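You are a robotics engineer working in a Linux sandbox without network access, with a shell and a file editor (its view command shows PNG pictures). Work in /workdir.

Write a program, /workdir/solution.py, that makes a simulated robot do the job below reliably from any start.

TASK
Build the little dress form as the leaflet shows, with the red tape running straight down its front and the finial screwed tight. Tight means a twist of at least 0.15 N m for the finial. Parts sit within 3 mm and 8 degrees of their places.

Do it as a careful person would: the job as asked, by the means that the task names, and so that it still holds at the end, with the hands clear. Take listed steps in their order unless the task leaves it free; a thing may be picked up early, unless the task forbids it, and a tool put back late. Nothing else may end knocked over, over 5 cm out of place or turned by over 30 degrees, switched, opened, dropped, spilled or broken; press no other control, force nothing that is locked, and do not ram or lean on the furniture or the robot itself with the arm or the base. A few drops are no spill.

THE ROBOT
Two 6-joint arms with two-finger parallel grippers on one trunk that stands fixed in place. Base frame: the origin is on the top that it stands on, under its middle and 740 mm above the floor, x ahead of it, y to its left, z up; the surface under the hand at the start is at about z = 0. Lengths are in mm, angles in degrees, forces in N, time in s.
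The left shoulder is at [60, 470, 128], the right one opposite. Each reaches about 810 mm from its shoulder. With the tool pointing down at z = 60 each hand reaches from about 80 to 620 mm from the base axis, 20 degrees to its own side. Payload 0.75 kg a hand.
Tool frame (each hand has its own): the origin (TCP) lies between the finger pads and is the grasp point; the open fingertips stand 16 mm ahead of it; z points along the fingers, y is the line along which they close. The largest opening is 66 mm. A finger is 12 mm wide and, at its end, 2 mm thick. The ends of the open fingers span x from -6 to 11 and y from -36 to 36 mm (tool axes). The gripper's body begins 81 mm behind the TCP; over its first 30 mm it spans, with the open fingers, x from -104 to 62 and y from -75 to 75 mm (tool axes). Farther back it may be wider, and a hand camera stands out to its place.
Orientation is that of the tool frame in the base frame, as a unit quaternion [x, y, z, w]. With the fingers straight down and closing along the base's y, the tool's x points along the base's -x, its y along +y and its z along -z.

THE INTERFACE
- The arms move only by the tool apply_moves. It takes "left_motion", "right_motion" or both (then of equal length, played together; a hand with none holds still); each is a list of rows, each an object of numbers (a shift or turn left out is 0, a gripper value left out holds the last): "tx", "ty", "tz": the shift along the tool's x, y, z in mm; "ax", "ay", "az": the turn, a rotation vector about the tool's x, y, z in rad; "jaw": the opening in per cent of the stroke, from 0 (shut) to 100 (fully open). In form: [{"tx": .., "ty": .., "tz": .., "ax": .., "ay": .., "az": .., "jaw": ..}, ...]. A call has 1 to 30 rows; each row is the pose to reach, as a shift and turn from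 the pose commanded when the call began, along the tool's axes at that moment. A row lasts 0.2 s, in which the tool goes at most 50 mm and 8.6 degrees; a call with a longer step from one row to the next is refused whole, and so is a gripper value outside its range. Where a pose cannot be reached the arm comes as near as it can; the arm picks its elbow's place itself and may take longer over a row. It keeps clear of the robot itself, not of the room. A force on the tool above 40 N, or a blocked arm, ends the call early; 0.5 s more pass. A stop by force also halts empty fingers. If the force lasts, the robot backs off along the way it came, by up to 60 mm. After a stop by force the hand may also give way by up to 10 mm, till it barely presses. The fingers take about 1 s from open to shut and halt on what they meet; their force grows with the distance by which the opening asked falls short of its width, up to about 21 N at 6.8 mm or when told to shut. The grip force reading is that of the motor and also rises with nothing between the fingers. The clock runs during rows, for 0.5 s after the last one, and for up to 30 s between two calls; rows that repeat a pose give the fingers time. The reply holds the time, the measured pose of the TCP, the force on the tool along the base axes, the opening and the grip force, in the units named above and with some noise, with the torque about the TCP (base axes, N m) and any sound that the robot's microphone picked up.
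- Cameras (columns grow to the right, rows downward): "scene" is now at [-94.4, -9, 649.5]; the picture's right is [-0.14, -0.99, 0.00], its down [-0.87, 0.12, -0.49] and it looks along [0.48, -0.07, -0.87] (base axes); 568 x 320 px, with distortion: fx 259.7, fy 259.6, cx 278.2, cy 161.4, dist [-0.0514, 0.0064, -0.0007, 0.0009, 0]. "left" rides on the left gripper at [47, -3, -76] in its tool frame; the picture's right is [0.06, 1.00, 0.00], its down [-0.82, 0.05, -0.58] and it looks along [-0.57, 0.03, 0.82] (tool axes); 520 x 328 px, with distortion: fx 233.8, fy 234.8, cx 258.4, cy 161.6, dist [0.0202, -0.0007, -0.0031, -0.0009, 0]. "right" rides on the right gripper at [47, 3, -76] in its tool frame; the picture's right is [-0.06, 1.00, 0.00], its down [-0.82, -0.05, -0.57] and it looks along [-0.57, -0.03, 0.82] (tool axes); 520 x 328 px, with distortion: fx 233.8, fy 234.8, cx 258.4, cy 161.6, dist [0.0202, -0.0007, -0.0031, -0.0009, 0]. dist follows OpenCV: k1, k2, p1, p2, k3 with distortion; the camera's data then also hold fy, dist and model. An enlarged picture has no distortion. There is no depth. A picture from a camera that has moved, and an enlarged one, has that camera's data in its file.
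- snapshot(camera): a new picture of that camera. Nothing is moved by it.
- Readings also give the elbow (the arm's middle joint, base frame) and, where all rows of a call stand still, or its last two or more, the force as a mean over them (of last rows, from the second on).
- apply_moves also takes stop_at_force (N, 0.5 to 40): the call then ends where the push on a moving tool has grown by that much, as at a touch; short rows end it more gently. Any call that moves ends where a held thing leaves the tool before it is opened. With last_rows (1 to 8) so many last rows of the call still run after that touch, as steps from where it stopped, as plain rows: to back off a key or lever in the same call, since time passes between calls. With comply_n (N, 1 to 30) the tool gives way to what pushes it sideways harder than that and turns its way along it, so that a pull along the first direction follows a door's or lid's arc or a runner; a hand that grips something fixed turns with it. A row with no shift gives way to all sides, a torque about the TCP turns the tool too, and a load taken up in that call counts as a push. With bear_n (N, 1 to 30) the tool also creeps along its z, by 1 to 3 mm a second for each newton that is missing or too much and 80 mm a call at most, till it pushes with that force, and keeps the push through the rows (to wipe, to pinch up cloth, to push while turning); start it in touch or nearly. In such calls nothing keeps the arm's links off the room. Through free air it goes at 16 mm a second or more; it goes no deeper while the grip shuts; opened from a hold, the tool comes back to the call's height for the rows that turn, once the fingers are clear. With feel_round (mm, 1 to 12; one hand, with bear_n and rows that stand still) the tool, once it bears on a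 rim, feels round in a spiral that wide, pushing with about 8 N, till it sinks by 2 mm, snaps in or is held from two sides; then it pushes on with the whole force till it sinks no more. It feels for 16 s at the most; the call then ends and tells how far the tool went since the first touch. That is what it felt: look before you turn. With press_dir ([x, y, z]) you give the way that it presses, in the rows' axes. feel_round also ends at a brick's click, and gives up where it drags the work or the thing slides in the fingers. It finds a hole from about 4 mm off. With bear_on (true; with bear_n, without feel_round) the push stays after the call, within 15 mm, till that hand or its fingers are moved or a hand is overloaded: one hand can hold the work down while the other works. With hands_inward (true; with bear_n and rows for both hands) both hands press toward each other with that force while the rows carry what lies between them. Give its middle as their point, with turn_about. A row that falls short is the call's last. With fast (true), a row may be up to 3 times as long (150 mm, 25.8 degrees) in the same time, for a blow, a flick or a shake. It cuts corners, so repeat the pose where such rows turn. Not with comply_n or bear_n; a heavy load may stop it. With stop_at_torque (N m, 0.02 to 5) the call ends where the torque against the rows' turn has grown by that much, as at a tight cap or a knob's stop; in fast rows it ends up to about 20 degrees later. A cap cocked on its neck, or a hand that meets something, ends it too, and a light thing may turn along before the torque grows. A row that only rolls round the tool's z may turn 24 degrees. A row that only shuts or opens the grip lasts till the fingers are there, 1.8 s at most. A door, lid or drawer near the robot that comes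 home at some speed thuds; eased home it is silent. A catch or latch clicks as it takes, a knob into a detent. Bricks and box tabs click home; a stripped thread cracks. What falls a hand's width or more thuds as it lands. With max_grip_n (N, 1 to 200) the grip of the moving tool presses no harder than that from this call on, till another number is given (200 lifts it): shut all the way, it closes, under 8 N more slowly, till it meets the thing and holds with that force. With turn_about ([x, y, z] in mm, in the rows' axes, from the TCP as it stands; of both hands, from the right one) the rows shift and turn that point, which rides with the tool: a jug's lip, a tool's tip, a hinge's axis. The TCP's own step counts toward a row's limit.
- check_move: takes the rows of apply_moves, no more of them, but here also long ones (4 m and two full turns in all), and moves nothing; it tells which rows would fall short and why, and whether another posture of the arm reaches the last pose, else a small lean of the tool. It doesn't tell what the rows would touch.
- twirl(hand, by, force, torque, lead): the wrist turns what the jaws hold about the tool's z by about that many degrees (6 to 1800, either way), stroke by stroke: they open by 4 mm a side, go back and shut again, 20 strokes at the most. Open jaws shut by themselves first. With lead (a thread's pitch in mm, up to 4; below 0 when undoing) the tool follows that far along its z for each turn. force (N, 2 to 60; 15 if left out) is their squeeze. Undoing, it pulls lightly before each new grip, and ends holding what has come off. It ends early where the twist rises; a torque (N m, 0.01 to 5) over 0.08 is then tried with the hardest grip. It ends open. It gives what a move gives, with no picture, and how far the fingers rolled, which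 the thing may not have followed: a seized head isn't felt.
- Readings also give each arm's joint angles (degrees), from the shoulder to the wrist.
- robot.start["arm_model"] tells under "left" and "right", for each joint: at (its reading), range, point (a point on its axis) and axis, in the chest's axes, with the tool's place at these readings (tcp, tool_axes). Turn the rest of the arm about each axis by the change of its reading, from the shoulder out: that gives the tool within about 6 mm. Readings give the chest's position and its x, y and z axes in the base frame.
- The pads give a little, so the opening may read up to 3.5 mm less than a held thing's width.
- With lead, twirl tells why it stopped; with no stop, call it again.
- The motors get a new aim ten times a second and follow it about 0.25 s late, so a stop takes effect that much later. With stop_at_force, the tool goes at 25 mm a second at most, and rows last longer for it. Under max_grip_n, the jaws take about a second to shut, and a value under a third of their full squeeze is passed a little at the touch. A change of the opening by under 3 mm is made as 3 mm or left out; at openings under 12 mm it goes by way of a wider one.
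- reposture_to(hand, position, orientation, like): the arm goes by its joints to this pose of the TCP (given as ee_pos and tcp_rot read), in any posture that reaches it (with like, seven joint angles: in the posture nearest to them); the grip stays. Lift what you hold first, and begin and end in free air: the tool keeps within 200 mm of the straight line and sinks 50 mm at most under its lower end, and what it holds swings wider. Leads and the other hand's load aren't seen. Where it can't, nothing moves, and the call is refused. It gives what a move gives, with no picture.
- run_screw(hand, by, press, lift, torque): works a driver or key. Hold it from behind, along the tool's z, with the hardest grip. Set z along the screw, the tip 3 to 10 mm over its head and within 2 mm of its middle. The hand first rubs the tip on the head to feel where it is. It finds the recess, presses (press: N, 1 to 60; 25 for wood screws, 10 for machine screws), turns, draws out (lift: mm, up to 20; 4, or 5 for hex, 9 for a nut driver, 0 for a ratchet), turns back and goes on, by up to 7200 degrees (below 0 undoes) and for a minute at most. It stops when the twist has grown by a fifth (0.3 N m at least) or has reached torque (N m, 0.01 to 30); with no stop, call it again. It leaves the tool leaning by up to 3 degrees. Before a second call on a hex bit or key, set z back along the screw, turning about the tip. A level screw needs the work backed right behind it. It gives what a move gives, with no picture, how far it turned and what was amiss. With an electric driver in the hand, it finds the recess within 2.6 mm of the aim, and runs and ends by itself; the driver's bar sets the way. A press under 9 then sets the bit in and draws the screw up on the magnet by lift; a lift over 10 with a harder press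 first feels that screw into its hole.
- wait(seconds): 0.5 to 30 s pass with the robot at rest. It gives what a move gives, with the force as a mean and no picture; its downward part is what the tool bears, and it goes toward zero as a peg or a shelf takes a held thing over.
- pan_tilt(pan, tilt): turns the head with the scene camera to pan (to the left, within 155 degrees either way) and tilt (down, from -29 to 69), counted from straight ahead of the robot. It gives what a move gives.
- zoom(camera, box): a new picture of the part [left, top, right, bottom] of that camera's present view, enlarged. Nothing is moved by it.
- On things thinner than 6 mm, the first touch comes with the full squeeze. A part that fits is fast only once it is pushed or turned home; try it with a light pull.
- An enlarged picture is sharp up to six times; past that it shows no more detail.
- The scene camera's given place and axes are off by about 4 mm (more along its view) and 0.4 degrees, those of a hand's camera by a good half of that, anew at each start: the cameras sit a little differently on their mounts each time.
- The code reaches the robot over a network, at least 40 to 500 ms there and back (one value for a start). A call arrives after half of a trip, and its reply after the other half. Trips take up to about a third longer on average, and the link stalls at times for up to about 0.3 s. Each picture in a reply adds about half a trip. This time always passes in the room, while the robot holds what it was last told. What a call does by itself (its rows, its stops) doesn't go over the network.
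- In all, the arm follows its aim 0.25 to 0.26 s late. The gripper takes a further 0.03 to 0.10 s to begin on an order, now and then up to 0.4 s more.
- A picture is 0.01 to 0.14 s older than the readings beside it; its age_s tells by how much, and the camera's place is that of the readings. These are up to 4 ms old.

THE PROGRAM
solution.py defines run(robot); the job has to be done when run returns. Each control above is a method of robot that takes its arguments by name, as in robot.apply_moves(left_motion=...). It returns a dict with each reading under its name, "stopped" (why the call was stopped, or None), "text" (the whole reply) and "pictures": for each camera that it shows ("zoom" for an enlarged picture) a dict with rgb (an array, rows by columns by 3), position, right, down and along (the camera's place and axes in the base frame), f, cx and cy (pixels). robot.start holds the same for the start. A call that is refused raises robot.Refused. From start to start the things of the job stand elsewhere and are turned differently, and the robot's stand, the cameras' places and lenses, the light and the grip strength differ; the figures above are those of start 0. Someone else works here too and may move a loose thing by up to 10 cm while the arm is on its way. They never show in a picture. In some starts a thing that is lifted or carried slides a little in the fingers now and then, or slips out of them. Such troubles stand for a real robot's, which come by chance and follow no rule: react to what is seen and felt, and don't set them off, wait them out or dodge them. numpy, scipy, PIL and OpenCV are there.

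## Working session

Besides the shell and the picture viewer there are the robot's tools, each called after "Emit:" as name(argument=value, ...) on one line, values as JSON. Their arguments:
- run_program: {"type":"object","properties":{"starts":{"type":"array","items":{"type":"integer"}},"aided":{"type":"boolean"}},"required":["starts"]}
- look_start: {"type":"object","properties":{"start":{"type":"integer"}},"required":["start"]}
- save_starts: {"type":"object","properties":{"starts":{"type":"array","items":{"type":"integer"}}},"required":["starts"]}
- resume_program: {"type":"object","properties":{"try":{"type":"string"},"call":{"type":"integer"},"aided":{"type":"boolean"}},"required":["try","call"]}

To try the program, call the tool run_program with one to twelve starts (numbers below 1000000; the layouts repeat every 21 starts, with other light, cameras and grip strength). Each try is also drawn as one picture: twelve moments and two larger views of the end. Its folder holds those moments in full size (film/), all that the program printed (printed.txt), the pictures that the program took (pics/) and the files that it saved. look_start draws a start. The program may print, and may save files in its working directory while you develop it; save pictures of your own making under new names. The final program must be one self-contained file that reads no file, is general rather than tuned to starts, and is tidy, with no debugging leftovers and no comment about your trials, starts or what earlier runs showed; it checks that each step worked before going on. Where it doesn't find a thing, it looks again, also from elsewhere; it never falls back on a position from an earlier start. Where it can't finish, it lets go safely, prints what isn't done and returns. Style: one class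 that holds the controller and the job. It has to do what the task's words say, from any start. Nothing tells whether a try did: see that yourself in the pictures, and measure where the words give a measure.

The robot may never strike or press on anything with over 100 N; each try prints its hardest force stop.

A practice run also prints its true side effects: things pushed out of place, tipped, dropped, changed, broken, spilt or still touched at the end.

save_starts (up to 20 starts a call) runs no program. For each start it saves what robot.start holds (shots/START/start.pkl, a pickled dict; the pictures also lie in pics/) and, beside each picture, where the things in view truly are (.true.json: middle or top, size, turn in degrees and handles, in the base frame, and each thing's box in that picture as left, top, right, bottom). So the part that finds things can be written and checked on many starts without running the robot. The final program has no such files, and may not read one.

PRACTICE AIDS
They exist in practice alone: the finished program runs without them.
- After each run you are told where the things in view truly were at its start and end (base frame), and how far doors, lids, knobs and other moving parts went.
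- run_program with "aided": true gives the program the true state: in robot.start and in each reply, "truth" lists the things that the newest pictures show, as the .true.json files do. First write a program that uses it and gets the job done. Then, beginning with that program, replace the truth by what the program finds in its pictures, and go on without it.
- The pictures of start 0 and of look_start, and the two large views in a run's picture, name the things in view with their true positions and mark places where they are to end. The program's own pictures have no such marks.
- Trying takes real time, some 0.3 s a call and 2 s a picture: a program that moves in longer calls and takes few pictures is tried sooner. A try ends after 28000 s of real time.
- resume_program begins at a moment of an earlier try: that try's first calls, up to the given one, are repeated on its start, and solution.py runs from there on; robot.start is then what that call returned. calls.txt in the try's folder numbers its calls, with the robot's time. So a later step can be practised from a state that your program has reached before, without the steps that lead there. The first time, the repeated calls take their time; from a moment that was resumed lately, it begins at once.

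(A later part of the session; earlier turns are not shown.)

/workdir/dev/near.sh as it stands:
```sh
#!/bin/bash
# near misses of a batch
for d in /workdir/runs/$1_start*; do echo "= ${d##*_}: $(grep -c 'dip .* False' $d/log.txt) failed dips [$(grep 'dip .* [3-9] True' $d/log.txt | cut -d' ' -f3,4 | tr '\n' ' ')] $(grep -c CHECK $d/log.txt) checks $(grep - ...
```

Emit:
run_program(starts=[120,200,210,211,212,213,214,215,216,217,218,219], aided=true)

```text
start 120: the simulator could not run this start; take another

start 200: the program ran to its end; ended at 1332 s after 639 calls; force stops 0; side effects: none; picture: runs/056_start200/film.png
truly, at the start (base frame, mm): turned column middle [278.0, -23.0, 32.0], turned -168.0 degrees; hem plate middle [188.0, -204.0, 14.0], turned -120.0 degrees; hip section middle [19.0, 303.0, 30.0], turned 2.0 degrees; waist section middle [213.0, -89.0, 26.0], turned 175.0 degrees; bust section middle [365.0, 94.0, 25.0], turned -61.0 degrees; shoulder section middle [370.0, -90.0, 33.0], turned 28.0 degrees; neck piece middle [88.0, -235.0, 9.0], turned -133.0 degrees; neck cap middle [112.0, 354.0, 5.0], turned 48.0 degrees; finial middle [309.0, 379.0, 15.0], turned 21.0 degrees; leaflet middle [443.0, 417.0, 133.0], turned -90.0 degrees; iron foot middle [180.0, 100.0, 17.0], turned -90.0 degrees
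truly, at the end (base frame, mm): turned column middle [180.0, 100.0, 54.0], turned -90.0 degrees; hem plate middle [179.0, 100.0, 88.0], turned -89.0 degrees; hip section middle [181.0, 100.0, 120.0], turned -91.0 degrees; waist section middle [180.0, 100.0, 164.0], turned -94.0 degrees; bust section middle [177.0, 100.0, 202.0], turned -93.0 degrees; shoulder section middle [179.0, 99.0, 249.0], turned -91.0 degrees; neck piece middle [181.0, 99.0, 256.0], turned 177.0 degrees; neck cap middle [179.0, 99.0, 269.0], turned 121.0 degrees; finial middle [180.0, 99.0, 288.0], turned 107.0 degrees; leaflet middle [443.0, 417.0, 133.0], turned -90.0 degrees
The dress form is built, its finial tightened with 0.20 N m.

start 210: the program ran to its end; ended at 1330 s after 727 calls; force stops 0; side effects: none; picture: runs/056_start210/film.png
truly, at the start (base frame, mm): turned column middle [98.0, 118.0, 32.0], turned 6.0 degrees; hem plate middle [25.0, -260.0, 14.0], turned 99.0 degrees; hip section middle [240.0, 124.0, 30.0], turned 7.0 degrees; waist section middle [247.0, -175.0, 26.0], turned 16.0 degrees; bust section middle [216.0, 306.0, 25.0], turned -85.0 degrees; shoulder section middle [116.0, -304.0, 33.0], turned -76.0 degrees; neck piece middle [21.0, -84.0, 9.0], turned -30.0 degrees; neck cap middle [41.0, 171.0, 5.0], turned 60.0 degrees; finial middle [103.0, 314.0, 15.0], turned 65.0 degrees; leaflet middle [483.0, 284.0, 133.0], turned -93.0 degrees
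truly, at the end (base frame, mm): turned column middle [180.0, 0.0, 54.0], turned 91.0 degrees; hem plate middle [180.0, 1.0, 88.0], turned 92.0 degrees; hip section middle [181.0, 1.0, 120.0], turned -90.0 degrees; waist section middle [180.0, 1.0, 164.0], turned -93.0 degrees; bust section middle [177.0, 1.0, 202.0], turned -93.0 degrees; shoulder section middle [179.0, 0.0, 249.0], turned -91.0 degrees; neck piece middle [179.0, 0.0, 256.0], turned -29.0 degrees; neck cap middle [179.0, 0.0, 269.0], turned 164.0 degrees; finial middle [179.0, 0.0, 288.0], turned -92.0 degrees; leaflet middle [483.0, 284.0, 133.0], turned -93.0 degrees
The dress form is built, its finial tightened with 0.17 N m.

start 211: the simulator could not run this start; take another

start 212: the simulator could not run this start; take another

start 213: the simulator could not run this start; take another

start 214: the program ran to its end; ended at 1393 s after 716 calls; force stops 0; side effects: none; picture: runs/056_start214/film.png
truly, at the start (base frame, mm): turned column middle [258.0, 301.0, 32.0], turned -77.0 degrees; hem plate middle [167.0, -104.0, 14.0], turned 122.0 degrees; hip section middle [90.0, 301.0, 30.0], turned 106.0 degrees; waist section middle [114.0, -255.0, 26.0], turned -54.0 degrees; bust section middle [262.0, 385.0, 25.0], turned 61.0 degrees; shoulder section middle [366.0, -175.0, 33.0], turned 71.0 degrees; neck piece middle [69.0, -150.0, 9.0], turned -117.0 degrees; neck cap middle [171.0, 189.0, 5.0], turned -90.0 degrees; finial middle [14.0, 315.0, 15.0], turned -52.0 degrees; leaflet middle [468.0, 217.0, 133.0], turned -102.0 degrees
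truly, at the end (base frame, mm): turned column middle [180.0, 50.0, 54.0], turned 92.0 degrees; hem plate middle [180.0, 50.0, 88.0], turned -85.0 degrees; hip section middle [182.0, 50.0, 120.0], turned -87.0 degrees; waist section middle [181.0, 50.0, 164.0], turned -89.0 degrees; bust section middle [177.0, 50.0, 202.0], turned -90.0 degrees; shoulder section middle [179.0, 50.0, 249.0], turned -92.0 degrees; neck piece middle [181.0, 51.0, 256.0], turned -118.0 degrees; neck cap middle [180.0, 50.0, 269.0], turned 43.0 degrees; finial middle [180.0, 50.0, 288.0], turned 126.0 degrees; leaflet middle [468.0, 217.0, 133.0], turned -102.0 degrees
The dress form is built, its finial tightened with 0.21 N m.

start 215: the program ran to its end; ended at 1133 s after 621 calls; force stops 0; side effects: none; picture: runs/056_start215/film.png
truly, at the start (base frame, mm): turned column middle [321.0, 204.0, 32.0], turned 141.0 degrees; hem plate middle [19.0, -140.0, 14.0], turned 166.0 degrees; hip section middle [196.0, 198.0, 30.0], turned -171.0 degrees; waist section middle [252.0, -397.0, 26.0], turned -32.0 degrees; bust section middle [330.0, 53.0, 25.0], turned 30.0 degrees; shoulder section middle [190.0, -286.0, 33.0], turned 61.0 degrees; neck piece middle [25.0, -338.0, 9.0], turned -142.0 degrees; neck cap middle [116.0, 222.0, 5.0], turned 92.0 degrees; finial middle [100.0, 119.0, 15.0], turned -141.0 degrees; leaflet middle [505.0, 184.0, 133.0], turned -87.0 degrees; iron foot middle [180.0, -50.0, 17.0], turned -90.0 degrees
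truly, at the end (base frame, mm): turned column middle [180.0, -50.0, 54.0], turned 92.0 degrees; hem plate middle [180.0, -50.0, 88.0], turned -86.0 degrees; hip section middle [182.0, -49.0, 120.0], turned -88.0 degrees; waist section middle [180.0, -49.0, 164.0], turned -90.0 degrees; bust section middle [178.0, -49.0, 202.0], turned -90.0 degrees; shoulder section middle [179.0, -49.0, 249.0], turned -90.0 degrees; neck piece middle [180.0, -49.0, 256.0], turned 69.0 degrees; neck cap middle [180.0, -49.0, 269.0], turned 92.0 degrees; finial middle [180.0, -49.0, 288.0], turned -87.0 degrees; leaflet middle [505.0, 184.0, 133.0], turned -87.0 degrees
The dress form is built, its finial tightened with 0.23 N m.

start 216: the simulator could not run this start; take another

start 217: the program ran to its end; ended at 1342 s after 713 calls; force stops 0; side effects: none; picture: runs/056_start217/film.png
truly, at the start (base frame, mm): turned column middle [291.0, -98.0, 32.0], turned 112.0 degrees; hem plate middle [137.0, -200.0, 14.0], turned 177.0 degrees; hip section middle [125.0, 151.0, 30.0], turned 172.0 degrees; waist section middle [266.0, -292.0, 26.0], turned -162.0 degrees; bust section middle [266.0, 176.0, 25.0], turned 100.0 degrees; shoulder section middle [12.0, -123.0, 33.0], turned -33.0 degrees; neck piece middle [171.0, -303.0, 9.0], turned -100.0 degrees; neck cap middle [240.0, 305.0, 5.0], turned -38.0 degrees; finial middle [258.0, 366.0, 15.0], turned 113.0 degrees; leaflet middle [471.0, 200.0, 133.0], turned -94.0 degrees; iron foot middle [180.0, -50.0, 17.0], turned -90.0 degrees
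truly, at the end (base frame, mm): turned column middle [180.0, -50.0, 54.0], turned 91.0 degrees; hem plate middle [180.0, -50.0, 88.0], turned 92.0 degrees; hip section middle [182.0, -50.0, 120.0], turned -90.0 degrees; waist section middle [181.0, -50.0, 164.0], turned -93.0 degrees; bust section middle [178.0, -50.0, 202.0], turned -92.0 degrees; shoulder section middle [180.0, -50.0, 249.0], turned -90.0 degrees; neck piece middle [180.0, -50.0, 256.0], turned 180.0 degrees; neck cap middle [181.0, -51.0, 269.0], turned 140.0 degrees; finial middle [181.0, -50.0, 288.0], turned -2.0 degrees; leaflet middle [471.0, 200.0, 133.0], turned -94.0 degrees
The dress form is built, its finial tightened with 0.26 N m.

start 218: the program ran to its end; ended at 1359 s after 743 calls; force stops 0; side effects: none; picture: runs/056_start218/film.png
truly, at the start (base frame, mm): turned column middle [156.0, 282.0, 32.0], turned 134.0 degrees; hem plate middle [39.0, -305.0, 14.0], turned -56.0 degrees; hip section middle [333.0, 61.0, 30.0], turned 169.0 degrees; waist section middle [142.0, -201.0, 26.0], turned 124.0 degrees; bust section middle [273.0, 188.0, 25.0], turned -99.0 degrees; shoulder section middle [342.0, -396.0, 33.0], turned 112.0 degrees; neck piece middle [307.0, -145.0, 9.0], turned -41.0 degrees; neck cap middle [3.0, 249.0, 5.0], turned 60.0 degrees; finial middle [175.0, 119.0, 15.0], turned -148.0 degrees; leaflet middle [509.0, 116.0, 133.0], turned -88.0 degrees; iron foot middle [180.0, -50.0, 17.0], turned -90.0 degrees
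truly, at the end (base frame, mm): turned column middle [180.0, -50.0, 54.0], turned 89.0 degrees; hem plate middle [181.0, -50.0, 88.0], turned 89.0 degrees; hip section middle [182.0, -50.0, 120.0], turned -93.0 degrees; waist section middle [181.0, -50.0, 164.0], turned -95.0 degrees; bust section middle [178.0, -50.0, 202.0], turned -93.0 degrees; shoulder section middle [180.0, -50.0, 249.0], turned -90.0 degrees; neck piece middle [181.0, -50.0, 256.0], turned -65.0 degrees; neck cap middle [181.0, -50.0, 269.0], turned 171.0 degrees; finial middle [181.0, -50.0, 288.0], turned -96.0 degrees
The dress form is built, its finial tightened with 0.23 N m.

start 219: the program ran to its end; ended at 1294 s after 653 calls; force stops 0; side effects: none; picture: runs/056_start219/film.png
truly, at the start (base frame, mm): turned column middle [153.0, 180.0, 32.0], turned -2.0 degrees; hem plate middle [276.0, -291.0, 14.0], turned 13.0 degrees; hip section middle [289.0, 181.0, 30.0], turned -124.0 degrees; waist section middle [304.0, -158.0, 26.0], turned 139.0 degrees; bust section middle [213.0, 337.0, 25.0], turned 169.0 degrees; shoulder section middle [423.0, -201.0, 33.0], turned 179.0 degrees; neck piece middle [207.0, -75.0, 9.0], turned 125.0 degrees; neck cap middle [64.0, 130.0, 5.0], turned 91.0 degrees; finial middle [27.0, 252.0, 15.0], turned 150.0 degrees; leaflet middle [460.0, 217.0, 133.0], turned -88.0 degrees
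truly, at the end (base frame, mm): turned column middle [180.0, 50.0, 54.0], turned -88.0 degrees; hem plate middle [180.0, 50.0, 88.0], turned -85.0 degrees; hip section middle [182.0, 50.0, 120.0], turned -87.0 degrees; waist section middle [181.0, 50.0, 164.0], turned -89.0 degrees; bust section middle [177.0, 50.0, 202.0], turned -89.0 degrees; shoulder section middle [179.0, 50.0, 249.0], turned -90.0 degrees; neck piece middle [180.0, 50.0, 256.0], turned 33.0 degrees; neck cap middle [180.0, 50.0, 269.0], turned -90.0 degrees; finial middle [180.0, 50.0, 288.0], turned -87.0 degrees; leaflet middle [460.0, 217.0, 133.0], turned -88.0 degrees
The dress form is built, its finial tightened with 0.22 N m.
```

```bash
cd /workdir/dev; ./near.sh 056 6 | grep -v 'did not get through'
```

```text
= start120: 0 failed dips [] 0 checks 
= start200: 2 failed dips [] 0 checks END [] [0.2] [
= start210: 2 failed dips [] 0 checks END [] [0.17 0.17 0.13] [
= start211: 0 failed dips [] 0 checks 
= start212: 0 failed dips [] 0 checks 
= start213: 0 failed dips [] 0 checks 
= start214: 1 failed dips [] 0 checks END [] [0.21] [
= start215: 0 failed dips [] 1 checks END [] [0.23] [
= start216: 0 failed dips [] 0 checks 
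= start217: 0 failed dips [] 0 checks END [] [0.26] [
[155] SOUND thud
[155] STOP stopped in row 19 (left hand): the held thing left the tool; the commanded pose is now the measured
[189] PUT hip True
[224] PUT hip True
[542] SETBACK a pose is out of reach
= start218: 6 failed dips [cap 5 ] 1 checks END [] [0.23] [
= start219: 0 failed dips [] 0 checks END [] [0.22] [
```

```bash
cd /workdir/dev; ls; wc -l src/*; cat final.sh mk.sh; ls ../runs | tail -30
```

```text
base.py
c1.py
c2.py
crop.py
crop0.py
dbg.py
dbg_old3.py
drops.sh
e1.py
e10.py
e11.py
e12.py
e13.py
e14.py
e15.py
e16.py
e17.py
e18.py
e19.py
e2.py
e20.py
e21.py
e22.py
e23.py
e3.py
e4.py
e5.py
e6.py
e7.py
e8.py
e9.py
ed.py
f1.py
f2.py
final.sh
k1.py
k2.py
k3.py
kin.pkl
last.sh
lib.py
m1.py
m10.py
m11.py
m12.py
m13.py
m2.py
m3.py
m4.py
m5.py
m6.py
m7.py
m8.py
m9.py
mk.sh
mont.py
near.sh
o1.txt
o2.txt
p1.py
p10.py
p11.py
p12.py
p13.py
p2.py
p3.py
p4.py
p5.py
p6.py
p7.py
p8.py
p9.py
params.pkl
r1.py
s1.py
s2.py
s3.py
s4.py
sh1.py
sh2.py
shapes2.pkl
show.sh
smoke.py
src
src_old1
src_old2
src_old3
src_old4
src_old5
st.py
start_prof.py
state.py
t1.py
vis0.py
   154 src/a_geom.py
    57 src/b_shapes.py
   474 src/c_vision.py
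   116 src/d_room.py
   485 src/e_core.py
   226 src/f_job.py
   312 src/g_build.py
   135 src/h_screw.py
    93 src/i_steps.py
     4 src/z_run.py
  2056 total
#!/bin/bash
cd /workdir/dev; cat src/[a-z]_*.py > ../solution.py; python3 -m py_compile ../solution.py && rm -rf ../__pycache__
#!/bin/bash
cd /workdir/dev; cat src/[a-y]_*.py "$@" > ../solution.py; python3 -m py_compile ../solution.py && rm -rf ../__pycache__
052_start118
052_start119
052_start120
052_start123
053_start200
053_start201
053_start202
053_start203
054_start200
054_start201
054_start202
054_start203
055_start200
055_start201
055_start202
055_start203
056_start120
056_start200
056_start210
056_start211
056_start212
056_start213
056_start214
056_start215
056_start216
056_start217
056_start218
056_start219
sim_start0
sim_start3
```

```bash
cd /workdir/dev; cat src/a_geom.py src/b_shapes.py src/c_vision.py
```

```text
"""Builds the little dress form: foot, column, hem plate, body sections, neck, cap and finial.

Every part is found by fitting its outline to the pictures. One Kalman filter holds the places of
the parts together with the errors of the arms and cameras, so that each look also calibrates the
robot. Lengths are in mm and angles in radians.
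"""
import re
from contextlib import suppress
from itertools import product
from types import SimpleNamespace as Record

import cv2
import numpy as np
from scipy.sparse.csgraph import dijkstra

DEG = np.pi / 180
HANDS = ("left", "right")
inv = np.linalg.inv
norm = np.linalg.norm


# ------------------------------------------------------------------ poses
def pose(turn=None, place=(0, 0, 0)):
    T = np.eye(4)
    if turn is not None:
        T[:3, :3] = turn
    T[:3, 3] = place
    return T


def shift(x=0.0, y=0.0, z=0.0):
    return pose(None, (x, y, z))


def spin(axis, angle):
    """Rotation matrices about the x, y or z axis (0, 1 or 2)."""
    i, j = (axis + 1) % 3, (axis + 2) % 3
    R = np.zeros(np.shape(angle) + (3, 3))
    R[..., axis, axis] = 1
    R[..., i, i] = R[..., j, j] = np.cos(angle)
    R[..., j, i] = np.sin(angle)
    R[..., i, j] = -R[..., j, i]
    return R


def turn(axis, angle):
    return pose(spin(axis, angle))


def nudge(step):
    """The pose for a shift and a rotation vector."""
    return pose(cv2.Rodrigues(np.array(step[3:], float))[0], step[:3])


def step_of(T):
    return np.concatenate([T[:3, 3], cv2.Rodrigues(np.ascontiguousarray(T[:3, :3]))[0][:, 0]])


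def between(A, B):
    """The step from pose A to pose B, in A's axes."""
    return step_of(inv(A) @ B)


def carry(T, points):
    return points @ T[:3, :3].T + T[:3, 3]


def heading(T):
    return np.arctan2(T[1, 0], T[0, 0])


def wrap(angle):
    return (angle + np.pi) % (2 * np.pi) - np.pi


def spread(across, along, lean, roll):
    """Covariance of a pose: mm in x and y, mm in z, degrees about x and y, degrees about z."""
    return np.diag(np.square([across, across, along, lean * DEG, lean * DEG, roll * DEG]))


def quaternion_matrix(quaternion):
    x, y, z, w = np.array(quaternion) / norm(quaternion)
    K = np.array([[0, -z, y], [z, 0, -x], [-y, x, 0]])
    return np.eye(3) + 2 * w * K + 2 * K @ K


# ------------------------------------------------------------------ the arm
UPPER_ARM = np.array([59.55, 0.0, 300.0])
FOREARM = 300.0
WRIST_TO_TCP = 199.8
WRIST_FRICTION = 0.025
LOWEST = np.array([-168, -95, 26, -110, 15, -171]) * DEG
HIGHEST = np.array([168, 66, 165, 110, 121, 171]) * DEG
FINGERS_DOWN = turn(1, np.pi)


def links(shoulder, q):
    """Axes and origin of the upper arm, the forearm and the tool, for one or many postures."""
    waist = spin(2, q[..., 0])
    upper = waist @ spin(1, q[..., 1])
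    fore = waist @ spin(1, q[..., 1] + q[..., 2]) @ spin(2, q[..., 3])
    tool = fore @ spin(1, q[..., 4]) @ spin(2, q[..., 5])
    elbow = shoulder + upper @ UPPER_ARM
    tcp = elbow + FOREARM * fore[..., 2] + WRIST_TO_TCP * tool[..., 2]
    return (upper, shoulder + 0 * elbow), (fore, elbow), (tool, tcp)


def forward(shoulder, q):
    return pose(*links(shoulder, q)[2])


def backward(shoulder, T):
    """The elbow-up joint angles for a tool pose; out of reach, the arm comes out stretched."""
    x, y, z = T[:3, 3] - WRIST_TO_TCP * T[:3, 2] - shoulder
    upper, offset = norm(UPPER_ARM), np.arctan2(UPPER_ARM[0], UPPER_ARM[2])
    cosine = (x * x + y * y + z * z - upper ** 2 - FOREARM ** 2) / (2 * upper * FOREARM)
    bend = np.arccos(np.clip(cosine, -1, 1))
    lift = np.arctan2(np.hypot(x, y), z)
    lift -= np.arctan2(FOREARM * np.sin(bend), upper + FOREARM * np.cos(bend))
    waist = np.arctan2(y, x)
    M = (spin(2, waist) @ spin(1, lift + bend)).T @ T[:3, :3]
    return np.array([waist, lift - offset, bend + offset, np.arctan2(M[1, 2], M[0, 2]),
                     np.arccos(np.clip(M[2, 2], -1, 1)), np.arctan2(M[2, 1], -M[2, 0])])


def droop(q):
    """How far gravity draws each soft joint from its command."""
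    _, (fore, elbow), (tool, _) = links(np.zeros(3), q)
    upper, lower, hand = np.array([elbow / 300, fore[:, 2], tool[:, 2]]) @ spin(2, q[0])[:, 0]
    _, pitch, roll = np.cross(tool[:, 2], (0, 0, -1)) @ fore
    return np.array([0, upper + 0.77 * lower + 0.35 * hand, 0.38 * lower, 0.2 * roll, 0.14 * pitch, 0]) * DEG


def play(q):
    """How far a command has to pull at each joint before friction lets it follow."""
    return np.array([0.17, 0.45, 0.31, 0.17, 0.28, 0.23]) * DEG + 0.53 * abs(droop(q))


def paced(shoulder, run, pace):
    """Rows along a run of postures that start and end gently and go about pace mm at most."""
    axes, places = links(shoulder, run)[2]
    turns = norm(np.diff(axes, axis=0), axis=(1, 2)) / np.sqrt(2)
    lengths = np.maximum(norm(np.diff(places, axis=0), axis=1), turns * 350)
    gone = np.concatenate([[0], np.cumsum(lengths + 1e-6)])
    count = int(gone[-1] / pace) + 1
    speeds = np.concatenate([[0.3, 0.7], np.ones(count - 1), [0.6, 0.3, 0.1]]) if count > 1 else np.ones(1)
    marks = np.cumsum(speeds) / speeds.sum() * gone[-1]
    return np.array([np.interp(marks, gone, joint) for joint in run.T]).T


def within_limits(q, margin=0.0):
    return bool(np.all(q > LOWEST + margin) and np.all(q < HIGHEST - margin))


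# ------------------------------------------------------------------ the parts
# A profile lists rings from the bottom up: height, half length, half width, offset of the ring's
# middle along y, and the length over which its corner is rounded. The tape lies on the -y side.
def turned(*rings):
    return [(z, r, r, 0, cut) for z, r, cut in rings], 2.0


def tenon(z):
    return [(z, 9.9, 6, 0, 0), (z + 11, 10, 6, 0, 1.5)], 11.0


PROFILES = {
    "foot": [turned((0.9, 61.7, 0.5), (9.3, 61.6, 0.8), (11.9, 57.5, 0.5), (15.5, 54.5, 0.8),
                    (18.7, 25.6, 0.5), (22, 24, 0.8)), tenon(22)],
    "column": [turned((0, 17, 0.7), (13.6, 17, 1.2), (16.9, 11.3, 0.9), (25.7, 13.5, 3.4), (39.1, 9.8, 0.5),
                      (42.6, 15.9, 0.6), (52, 15.9, 0.8)), tenon(52)],
    "hem": [([(0, 44, 29, 0, 2), (16, 44, 29, 0, 2)], 2.0), tenon(16)],
    "hip": [([(0, 41.4, 26.5, 1.1, 2), (9.6, 41.9, 27, 1.2, 5), (19.2, 42.1, 27.2, 1.4, 5),
              (28.8, 40.9, 26.7, 1.2, 5), (38.4, 38, 25.1, 0.9, 5), (48, 35.3, 23.3, 0.3, 0.7)], 2.3),
            tenon(48)],
    "waist": [([(0, 35.4, 23.4, 0.4, 1), (8, 32.7, 22.1, 0.2, 4), (16, 29.9, 20.8, -0.2, 4),
                (24, 28.6, 20.8, -0.4, 4), (32, 29.7, 20.9, -0.5, 4), (40, 31.9, 21.7, -0.7, 0.6)], 2.3),
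              tenon(40)],
    "bust": [([(0, 31.8, 21.8, -0.6, 0.8), (7.6, 33.3, 23.1, -1.3, 4), (15.2, 34.4, 25.2, -2, 4),
               (22.8, 36, 25.7, -2.5, 4), (30.4, 37.2, 25.1, -1.7, 4), (38, 38.9, 23.6, -0.7, 0.8)], 2.3),
             tenon(38)],
    "shoulder": [([(0, 38.7, 23.6, -0.8, 0.8), (6.2, 41.2, 22.8, -0.2, 4), (13.3, 44.6, 20.7, 0.1, 4),
                   (17.9, 44.9, 19.3, 0.3, 4), (19.7, 43.1, 18.7, 0.5, 4), (23.4, 38.1, 17.1, 0.6, 4),
                   (26.2, 31.9, 16.1, 0.6, 4), (29.1, 23.3, 15, 0.3, 4), (31, 15.7, 14.2, 0.2, 4)], 2.3),
                 turned((31, 2.7, 0), (66, 2.7, 0.7))],
    "neck": [turned((0, 13, 1.2), (18, 13, 0.6)), turned((18, 3.6, 0), (18.05, 3.6, 0))],
    "cap": [turned((0, 16, 2.7), (9, 16, 2)), turned((9, 3.7, 0), (9.05, 3.7, 0))],
    "finial": [turned((0, 9.9, 0.4), (3.2, 9.9, 0.4), (5, 13.35, 0.4), (17.9, 13.35, 0.5), (23.8, 8.1, 0.8),
                      (26.2, 2.7, 3), (29, 0.2, 0.1)), turned((-0.05, 3.6, 0), (0, 3.6, 0))],
}
FINGER_PROFILE = [(-68, 26, 16, 14, 0), (-39, 20.5, 10.5, 8.5, 0), (19.5, 7, 3, 1, 0)], 12.0
PARTS = tuple(PROFILES)
TAPED = ("hip", "waist", "bust", "shoulder")
ROUND = ("neck", "cap", "finial")
TENONED = ("column", "hem", "hip", "waist", "bust")
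# The part whose tenon or rod holds a part in line.
BEARER = {name: "shoulder" if name in ROUND else below for below, name in zip(PARTS, PARTS[1:])}
# How high on a part the fingertips take it, and how far over its seat it meets the tenon or rod.
GRIP_HEIGHT = {"column": 53.3, "hem": 17.3, "hip": 49.3, "waist": 41.3, "bust": 39.3, "shoulder": 36,
               "neck": 3.5, "cap": 1.5, "finial": 5}
BODY_GRIPS = {"column": (47, 26), "hem": (8,), "hip": (18,), "waist": (6,), "bust": (20,), "shoulder": (8,),
              "neck": (9,), "cap": (4.5,), "finial": (11,)}
ENTRY = {"column": 9.5, "hem": 9.5, "hip": 9.5, "waist": 9.5, "bust": 9.5, "shoulder": 9.5,
         "neck": 35, "cap": 17, "finial": 8}
# The thread's length and pitch, the jaws' opening on the finial, and the turn that starts it on the thread.
THREAD, PITCH, FINIAL_GRIP, FIRST_STROKE = 6.0, 1.0, 25.3, 75 * DEG
# Torques on the finial in N m: what the task asks, what leaves a margin, and where turning ends.
TIGHT, ENOUGH, AMPLE = 0.15, 0.185, 0.22
# How far a tenon turns in its mortise either way, and the torque per radian of the form beyond that.
SLACK, STACK_STIFFNESS = 2.55 * DEG, 1.25
DARK = ("foot", "column", "hem", "cap", "finial")
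LEAFLET_WIDTH, LEAFLET_LENGTH, LEAFLET_LEAN = 420, 297, 27 * DEG


def loft(profile, power):
    """Surface points and normals of a solid whose level sections are superellipses."""
    profile = np.array(profile, float)
    rings, cuts = profile[:, :4], profile[:, 4]
    sides = np.diff(rings, axis=0)
    lengths = np.concatenate([[99], np.hypot(sides[:, 0], sides[:, 1]), [99]])
    ways = np.vstack([[0, 1, 1, 0], sides / lengths[1:-1, None], [0, -1, -1, 0]])
    rows, slopes, creases = [], [], []
    for k, ring in enumerate(rings):
        cut = min(cuts[k], lengths[k] / 2, lengths[k + 1] / 2)
        before, after = ways[k], ways[k + 1]
        if k:
            rows += list(np.linspace(rows[-1], ring - cut * before, int(lengths[k] / 2.5) + 2)[1:-1])
            slopes += [before] * (len(rows) - len(slopes))
        if before[:2] @ after[:2] < np.cos(24 * DEG) and cuts[k] < 3:
            creases.append(len(rows) + 2)
        for t in np.linspace(0, 1, 5):
            rows.append(ring - cut * (1 - t) ** 2 * before + cut * t ** 2 * after)
            slopes.append((1 - t) * before + t * after)
    rows, slopes = np.array(rows), np.array(slopes)
    angle = np.linspace(0, 2 * np.pi, 96 if rings[:, 1].max() > 12 else 48, endpoint=False)
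    radius = (abs(np.cos(angle)) ** power + abs(np.sin(angle)) ** power) ** (-1 / power)
    u, v = radius * np.cos(angle), radius * np.sin(angle)
    du, dv = -np.sign(v) * abs(v) ** (power - 1), np.sign(u) * abs(u) ** (power - 1)

    def sweep(table):
        z, a, b, c = table.T[:, :, None]
        return np.stack([a * u, c + b * v, z + 0 * u], -1).reshape(-1, 3)

    points = sweep(rows)
    round_way = np.stack([rows[:, 1:2] * du, rows[:, 2:3] * dv, 0 * rows[:, :1] * u], -1).reshape(-1, 3)
    normals = np.cross(round_way, sweep(slopes))
    index = np.arange(len(points)).reshape(len(rows), -1)
    pairs = np.vstack([np.c_[index[:-1].ravel(), index[1:].ravel()],
                       np.c_[index[1:-1].ravel(), np.roll(index[1:-1], 1, 1).ravel()]])
    return Record(rows=rows, power=power, points=points, round_way=round_way, pairs=pairs,
                  normals=normals / norm(normals, axis=1, keepdims=True),
                  creases=index[creases].ravel(), low=points.min(0), high=points.max(0))


SOLIDS = {name: [loft(*profile) for profile in PROFILES[name]] for name in PARTS}
FINGER = loft(*FINGER_PROFILE)
BODY_HEIGHT = {name: PROFILES[name][0][0][-1][0] for name in PARTS}


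def inside(solid, points, margin):
    """Which points lie deeper in the solid than the margin."""
    z = points[..., 2]
    a, b, c = (np.interp(z, solid.rows[:, 0], solid.rows[:, i]) for i in (1, 2, 3))
    u = abs(points[..., 0]) / np.maximum(a - margin, 0.01)
    v = abs(points[..., 1] - c) / np.maximum(b - margin, 0.01)
    level = (z > solid.low[2] + 0.6 * margin) & (z < solid.high[2] - 0.6 * margin)
    return level & (u ** solid.power + v ** solid.power < 1)


def hidden_by(solid, T, points):
    """Which points, in the camera's frame, the solid at pose T hides."""
    local, eye = carry(inv(T), points), inv(T)[:3, 3]
    ray = (eye - local) / norm(eye - local, axis=1, keepdims=True) + 1e-9
    walls = np.stack([(solid.low - local) / ray, (solid.high - local) / ray])
    near, far = np.maximum(walls.min(0).max(1), 0.8), walls.max(0).min(1)
    hit = far > near
    if hit.any():
        depth = near[hit, None] + (far - near)[hit, None] * np.linspace(0, 1, 24) ** 1.5
        hit[hit] = inside(solid, local[hit, None] + depth[..., None] * ray[hit, None], 0.4).any(1)
    return hit


# ------------------------------------------------------------------ pictures
def view_of(picture):
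    """An undistorted picture with its lens."""
    rgb, f, centre = picture["rgb"], picture["f"], np.array([picture["cx"], picture["cy"]])
    if picture.get("dist") is not None:
        lens = np.array([[f, 0, centre[0]], [0, picture.get("fy", f), centre[1]], [0, 0, 1]])
        plain = np.array([[f, 0, centre[0]], [0, f, centre[1]], [0, 0, 1]])
        maps = cv2.initUndistortRectifyMap(lens, np.array(picture["dist"], float), None, plain,
                                           rgb.shape[1::-1], cv2.CV_32FC1)
        rgb = cv2.remap(rgb, *maps, cv2.INTER_CUBIC, borderMode=cv2.BORDER_REPLICATE)
    return Record(rgb=rgb, image=cv2.GaussianBlur(rgb.astype(np.float32), (0, 0), 0.8), f=f,
                  centre=centre, size=np.array(rgb.shape[1::-1]), edge_maps={},
                  solids=[], balls=np.zeros((0, 4)))


def camera_pose(picture):
    U, _, V = np.linalg.svd(np.c_[picture["right"], picture["down"], picture["along"]])
    return pose(U @ V, picture["position"])


def pixels(view, points):
    return view.centre + view.f * points[..., :2] / np.maximum(points[..., 2:], 1)


def sample(image, places):
    places = places.astype(np.float32)
    return cv2.remap(image, places[..., 0], places[..., 1], cv2.INTER_LINEAR,
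                     borderMode=cv2.BORDER_REPLICATE)


def tones(colours):
    """Brightness and two hues, on scales where equal steps make equally clear edges."""
    r, g, b = np.moveaxis(np.log(colours + 12), -1, 0)
    return np.stack([(r + g + b) / 3, 4 * (r - g), 2 * (b - g)], -1)


def visible(view, name, T, points):
    """Which points of a part at pose T the camera sees, away from where it meets other parts."""
    points = carry(T, points)
    at = pixels(view, points)
    seen = (points[:, 2] > 20) & (at > 4).all(1) & (at < view.size - 5).all(1)
    for solid in SOLIDS[name]:
        seen[seen] = ~hidden_by(solid, T, points[seen])
    for owner, solid, place in view.solids:
        if owner != name and seen.any():
            seen[seen] = ~(hidden_by(solid, place, points[seen])
                           | inside(solid, carry(inv(place), points[seen]), -2.0))
    ray = points / norm(points, axis=1, keepdims=True)
    along = np.clip(ray @ view.balls[:, :3].T, 0, norm(points, axis=1, keepdims=True))
    miss = norm(along[..., None] * ray[:, None] - view.balls[:, :3], axis=2)
< truncated lines 332-409 >
        at = np.clip(np.round(pixels(view, carry(T, moved))).astype(int), 0, view.size - 1)
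        score = edge_map(view, blur)[way, at[..., 1], at[..., 0]].mean(1)
        best = draws[np.argsort(-score * np.exp(-0.006 * (draws ** 2).sum(1)))[:keep]]
    return T @ nudge(root @ best[0])


def fit_part(view, name, expected, doubt):
    """Fits a part's outline. Gives its pose, that pose's covariance and the share of edges found."""
    T, edges = expected, outline(view, name, expected)
    if len(edges.points) < 20:
        return None
    if ((edges.jacobian @ doubt) * edges.jacobian).sum(1).mean() > 2.0 ** 2:
        T = search(view, edges, T, doubt)
    prior = np.zeros((7, 7))
    prior[:6, :6] = inv(doubt + spread(0.3, 0.3, 0.3, 0.3))
    prior[6, 6] = 0.15 ** -2
    for reach in (5, 3.5, 2.5, 2.5):
        edges = outline(view, name, T)
        if len(edges.points) < 20:
            return None
        offset, strength = find_edges(view, edges, reach)
        # The seventh unknown is a swelling of the silhouette; neighbouring points err together.
        J = np.c_[edges.jacobian, edges.scale * edges.rim]
        noise = np.square(np.where(edges.rim, 0.15, 0.4) * edges.scale) + 0.25 ** 2
        trust = np.clip((strength - 0.04) / 0.12, 0, 1) * min(0.3, 25 / len(J)) / noise
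        step, drawn = np.zeros(7), np.append(between(expected, T), 0)
        for share in (1, 0.7, 0.5, 0.4):
            weight = trust / (1 + ((offset - J @ step) / (reach * share)) ** 2) ** 2
            information = J.T @ (weight[:, None] * J)
            step = np.linalg.solve(information + prior, J.T @ (weight * offset) - prior @ drawn)
        T = T @ nudge(step[:6])
    found = (abs(offset - J @ step) < np.maximum(1.0, 0.4 * edges.scale)) & (strength > 0.06)
    # The pictures' own verdict, with the pull of the expected pose taken out again.
    loose = prior.copy()
    loose[:6, :6] = inv(spread(20, 20, 20, 20))
    covariance = inv(information + loose)
    free = covariance @ (J.T @ (weight * offset) - information @ step)
    clear = edges.rim & ~blending(view, name, carry(T, edges.points))
    return Record(pose=T, measured=T @ nudge(free[:6]), covariance=covariance[:6, :6], edges=edges,
                  share=np.average(found, weights=np.where(clear, 1, 0.3)), count=int(found.sum()))


# ------------------------------------------------------------------ finding things by their colour
def materials(view):
    """Masks of what each pixel shows, judged against the green of the table."""
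    r, g, b = np.moveaxis(np.log(view.image + 4), -1, 0)
    shades = np.stack([g, r - g, b - g], -1)
    greenness = shades[..., 1] + 0.5 * shades[..., 2]
    lit = (view.image[..., 1] > 50) & (shades[..., 1] < np.percentile(shades[..., 1], 40))
    table = lit & (greenness <= np.percentile(greenness[lit], 60)) if lit.any() else ~lit
    light, red, blue = np.moveaxis(shades - np.median(shades[table], axis=0), -1, 0)
    warm = (red > 0.115) & (red - 1.2 * blue > 0.14)
    other = ~warm & ((red > 0.115) | (red + blue > 0.14))
    return Record(light=light, red=red, warm=warm, iron=other & (light < -0.35), table=~warm & ~other)


def silhouette(view, solids, T, shrink=1):
    mask = np.zeros(view.size[::-1] // shrink, np.uint8)
    for solid in solids:
        rings = solid.points.reshape(len(solid.rows), -1, 3)[:, ::3]
        rings = np.concatenate([rings[:-1:3], rings[-1:]])
        at = np.clip(((pixels(view, carry(T, rings)) + 0.5) / shrink - 0.5) * 8, -3e4, 3e4).astype(np.int32)
        for k in range(len(at) - 1):
            cv2.fillConvexPoly(mask, cv2.convexHull(at[k:k + 2].reshape(-1, 2)), 1, shift=3)
    return mask


def grown(mask, by):
    by = 2 * int(round(by)) + 1
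    return cv2.dilate(mask.astype(np.uint8), cv2.getStructuringElement(cv2.MORPH_ELLIPSE, (by, by))) > 0


def on_level(view, camera, at, height):
    """Where the rays through pixels meet a level."""
    flat = (np.array(at, float) - view.centre) / view.f
    ray = np.concatenate([flat, np.ones_like(flat[..., :1])], -1) @ camera[:3, :3].T
    return camera[:3, 3] + ray * (height - camera[2, 3]) / np.minimum(ray[..., 2:], -1e-3)


def middle_of(name):
    return np.array([0, 0, BODY_HEIGHT[name] / 2])


def lowest(name, T):
    return min(carry(T, solid.points)[:, 2].min() for solid in SOLIDS[name])


def directions(count):
    """Unit vectors spread evenly over the sphere."""
    k = np.arange(count) + 0.5
    z = 2 * k / count - 1
    return np.c_[np.sqrt(1 - z * z) * np.cos(2.39996 * k), np.sqrt(1 - z * z) * np.sin(2.39996 * k), z]


def laid(name, down):
    """A part on the table with this direction of it downward and its middle over the origin."""
    T = turn(1, np.pi - np.arccos(down[2])) @ turn(2, -np.arctan2(down[1], down[0])) @ shift(*-middle_of(name))
    return shift(z=-lowest(name, T)) @ T


def resting_poses(name):
    """The ways in which a part can lie on the table by itself, upright first."""
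    level, a, b, _ = SOLIDS[name][0].rows.T
    balance = (0, 0, np.average(level, weights=a * b * np.gradient(level)))
    points = np.vstack([solid.points[::2] for solid in SOLIDS[name]]) - balance
    downs = directions(1500)
    heights = (downs @ points.T).max(1)
    found = [np.array([0, 0, -1.0])]
    for i in np.argsort(heights):
        if heights[i] <= heights[downs @ downs[i] > np.cos(12 * DEG)].min():
            alike = [np.arccos(np.clip(down @ downs[i], -1, 1)) for down in found]
            if name in ROUND:
                alike = [abs(np.arccos(down[2]) - np.arccos(downs[i, 2])) for down in found]
            if min(alike) > 25 * DEG and (downs[i, 2] < 0.99 or name in TENONED[1:]):
                found.append(downs[i])
    return [laid(name, down) for down in found]


def leaning_poses(name):
    """The ways in which a part can lie when something props it up; neck and cap are alike from both ends."""
    downs = directions(9 if name in ROUND else 40)
    return [laid(name, down) for down in downs if down[2] < 0.1 or name not in ("neck", "cap")]


def perched_poses(name):
    """The ways in which a part can lie on the tenon or rod, seen from its seat: level or tipped."""
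    tips = [pose()] + [turn(2, way) @ shift(aside, 0, -2) @ turn(1, tilt * DEG) @ turn(2, -way)
                       for way in np.arange(8) * 45 * DEG for aside, tilt in ((0, 15), (18, 25), (5, 50))]
    return [shift(z=ENTRY[name]) @ tip @ turn(2, angle * DEG)
            for tip in tips for angle in range(0, 1 if name in ROUND else 180, 30)]


RESTING = {name: resting_poses(name) for name in PARTS[1:]} | {"foot": [pose()]}


def match_part(view, camera, stuff, name, poses, known):
    """The poses, each shifted to where its silhouette covers the part's colour best, as (score, pose), best first."""
    shrink, size = 3, tuple(view.size // 3)
    own = (stuff.warm | stuff.iron if name == "foot" else stuff.warm) & ~known
    own, hidden = (cv2.resize(mask[:size[1] * 3, :size[0] * 3].astype(np.float32), size,
                              interpolation=cv2.INTER_AREA) for mask in (own, known))
    scale = view.f / norm(poses[0][:3, 3] - camera[:3, 3]) / shrink
    slack = int(14 * scale) + 1
    covered, own = (np.pad(mask, slack) for mask in (own + 0.6 * hidden, own))
    found = []
    for T in poses:
        middle = carry(T, middle_of(name))
        at = pixels(view, carry(inv(camera), middle))
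        inner = silhouette(view, SOLIDS[name], inv(camera) @ T, shrink)
        band = grown(inner, 6 * scale) & (inner == 0)
        overlap = cv2.matchTemplate(covered, inner.astype(np.float32), cv2.TM_CCORR)
        overlap /= inner.sum() + 1 + cv2.matchTemplate(own, band.astype(np.float32), cv2.TM_CCORR)
        _, score, _, best = cv2.minMaxLoc(overlap)
        moved = on_level(view, camera, [at, at + shrink * (np.array(best) - slack)], middle[2])
        found.append((score, shift(*moved[1] - moved[0]) @ T))
    return sorted(found, key=lambda entry: -entry[0])


def right_side_up(view, stuff, T, light):
    """Whether the hem plate, whose outline is alike from both sides, shows its pale tenon where pose T would."""
    toward = inv(T)[2, 3] / norm(T[:3, 3])
    at = pixels(view, carry(T, np.array([[0, 0, (BODY_HEIGHT["hem"] + 8) * (toward > 0)]])))
    return abs(toward) < 0.4 or (sample(stuff.light, at[None]).item() > light + 0.3) == (toward > 0)


def likeness(view, stuff, name, fit, known):
    """How well a fitted part agrees with the picture in edges, area and shade: 0 to 1."""
    whole = silhouette(view, SOLIDS[name], fit.pose) > 0
    own = stuff.warm | stuff.iron if name == "foot" else stuff.warm
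    inner, band = whole & ~known, grown(whole, 6 * fit.edges.scale.mean()) & ~whole & ~known
    if inner.sum() <= 0.12 * whole.sum():
        return 0.0
    overlap = (own & inner).sum() / (inner.sum() + (own & band).sum())
    around = grown(inner, 20 * fit.edges.scale.mean()) & stuff.table
    light, ground = np.median(stuff.light[inner]), np.median(stuff.light[around]) if around.any() else 0
    shade = light < ground - 0.2 if name in DARK else light > ground - 0.35
    shade &= name != "hem" or right_side_up(view, stuff, fit.pose, light)
    return overlap * fit.share * (1 if shade else 0.5)


def best_fit(view, camera, stuff, name, starts, known):
    """Fits a part from each pose with its doubt, and gives the likeliest outcome; upright ones are preferred."""
    best = Record(score=0.0, name=name, pose=None, view=view)
    for T, doubt in starts:
        fit = fit_part(view, name, inv(camera) @ T, doubt)
        score = likeness(view, stuff, name, fit, known) - 0.03 * (T[2, 2] < 0.99) if fit else 0
        if score > best.score:
            best.score, best.pose = score, camera @ fit.pose
    return best


def fit_on_table(view, camera, stuff, name, point, rests, known):
    """The best fit of a part that lies in one of these ways near a point."""
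    matches, at = [], pixels(view, carry(inv(camera), point))
    for rest in rests:
        upright = rest[2, 2] > 0.999
        spot = shift(*on_level(view, camera, at, carry(rest, middle_of(name))[2])[:2])
        turns = np.arange(24 if not upright else 12 if name in TAPED + ("hem",) else 1) * 15 * DEG
        best = match_part(view, camera, stuff, name, [spot @ turn(2, a) @ rest for a in turns], known)
        if not upright:
            matches += [(score, T, spread(2, 2, 7, 7)) for score, T in best[:16 if name in ROUND else 4]]
            continue
        turns = range(0, 180, 30) if name in PARTS[:2] else (0, 180) if name in TAPED else (0,)
        matches += [(best[0][0], best[0][1] @ turn(2, a * DEG), spread(2, 2, 0.5, 0.1 if name in ROUND else 10))
                    for a in turns]
    matches = sorted(matches, key=lambda match: -match[0])[:(32 if name in ROUND else 11) + len(rests)]
    return best_fit(view, camera, stuff, name, [(T, doubt) for score, T, doubt in matches if score > 0.55], known)


def fit_on_seat(view, camera, stuff, name, seat, known):
    """The best fit of a part that sits on its seat or lies over it."""
    starts = [(seat @ turn(2, angle) @ shift(z=share * ENTRY[name]), spread(1.5, 1.5, 2.5, 2.5))
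              for angle in (0, np.pi)[:1 + (name in TAPED)] for share in (0, 0.5, 1)]
    matches = match_part(view, camera, stuff, name, [seat @ T for T in perched_poses(name)], known)
    starts += [(T, spread(2, 3, 8, 8)) for score, T in matches[:40] if score > 0.62]
    return best_fit(view, camera, stuff, name, starts, known)


def tape_sides(view, stuff, name, T):
    """The share of red along the middle of a section's front and of its back; None where unseen."""
    rows = SOLIDS[name][0].rows
    rows = rows[(rows[:, 0] > 3) & (rows[:, 0] < BODY_HEIGHT[name] - 3)]
    scale = view.f / T[2, 3]
    red = cv2.dilate(stuff.red, np.ones((int(2 * scale) * 2 + 1,) * 2))
    shares = []
    for side in (-1, 1):
        line = np.c_[0 * rows[:, 0], rows[:, 3] + side * rows[:, 2], rows[:, 0]]
        normal = np.gradient(line, axis=0) @ [[0, 0, 0], [0, 0, -side], [0, side, 0]]
        eye = inv(T)[:3, 3] - line
        facing = (normal * eye).sum(1) > 0.2 * norm(normal, axis=1) * norm(eye, axis=1)
        line = line[facing & visible(view, name, T, line)]
        at = pixels(view, carry(T, line))
        clear = len(line) > 4 and norm(at[0] - at[-1]) > 8 and 4 * scale * abs(np.cos(np.arctan2(*eye[0, :2]))) > 2.5
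        shares.append(np.mean(sample(red, at[None]) > 0.5) if clear else None)
    return shares


def blobs(view, camera, stuff, known):
    """Places on the table where something of a part's colour lies."""
    count, labels, stats, centres = cv2.connectedComponentsWithStats((stuff.warm & ~known).astype(np.uint8))
    found = []
    for k in range(1, count):
        point = on_level(view, camera, centres[k], 18)
        area = stats[k, cv2.CC_STAT_AREA] * (norm(point - camera[:3, 3]) / view.f) ** 2
        if 90 < area < 16000 and -200 < point[0] < 600 and abs(point[1]) < 600:
            ring = grown(labels == k, 4) & ~grown(labels == k, 1)
            if stuff.table[ring].mean() > 0.25 or (stuff.iron | known)[ring].mean() > 0.8:
                found.append((-stuff.table[ring].mean() - stuff.iron[ring].mean() / 2, point))
    return [point for _, point in sorted(found, key=lambda entry: entry[0])]


def find_leaflet(view, camera, stuff):
    """The pose of the leaflet's lower edge, with the print facing -y, or None."""
    up = np.array([0, np.sin(LEAFLET_LEAN), np.cos(LEAFLET_LEAN)])
    half, gap = LEAFLET_WIDTH / 2, 7
    pairs = [((x, 0, 0) + gap * up, (x, -gap, 0)) for x in np.linspace(20 - half, half - 20, 14)]
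    pairs += [((side * (half - gap), 0, 0) + rise * up, (side * (half + gap), 0, 0) + rise * up)
              for side in (-1, 1) for rise in (12, 28, 44, 60)]
    bright = ((stuff.light > 0.05) & ~stuff.table).astype(np.float32)
    maps = [np.pad(cv2.GaussianBlur(mask, (0, 0), 1.0), 1) for mask in (bright, stuff.table.astype(np.float32))]
    rim = np.argwhere(grown(stuff.table, 1) & cv2.morphologyEx(bright, cv2.MORPH_OPEN, np.ones((3, 3))).astype(bool))
    places = on_level(view, camera, rim[::3, ::-1], 0)
    tries = np.array([(x, y, a) for x, y, _ in places[abs(places).max(1) < 650] for a in np.arange(90) * 4 * DEG])
    if not len(tries):
        return None
    for _ in range(2):
        points = np.einsum("nij,pkj->npki", spin(2, tries[:, 2]), np.array(pairs))
        points[..., :2] += tries[:, None, None, :2]
        at = np.clip(np.round(pixels(view, carry(inv(camera), points))).astype(int) + 1, 0, view.size + 1)
        score = (maps[0][at[..., 0, 1], at[..., 0, 0]] * maps[1][at[..., 1, 1], at[..., 1, 0]])
        score = score[:, :14].mean(1) * (0.3 + 0.7 * score[:, 14:].mean(1))
        best = tries[score.argmax()]
        tries = best + np.random.default_rng(0).normal(0, (5, 5, 1.5 * DEG), (1500, 3))
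    return shift(*best[:2]) @ turn(2, best[2]) if score.max() > 0.33 else None
```

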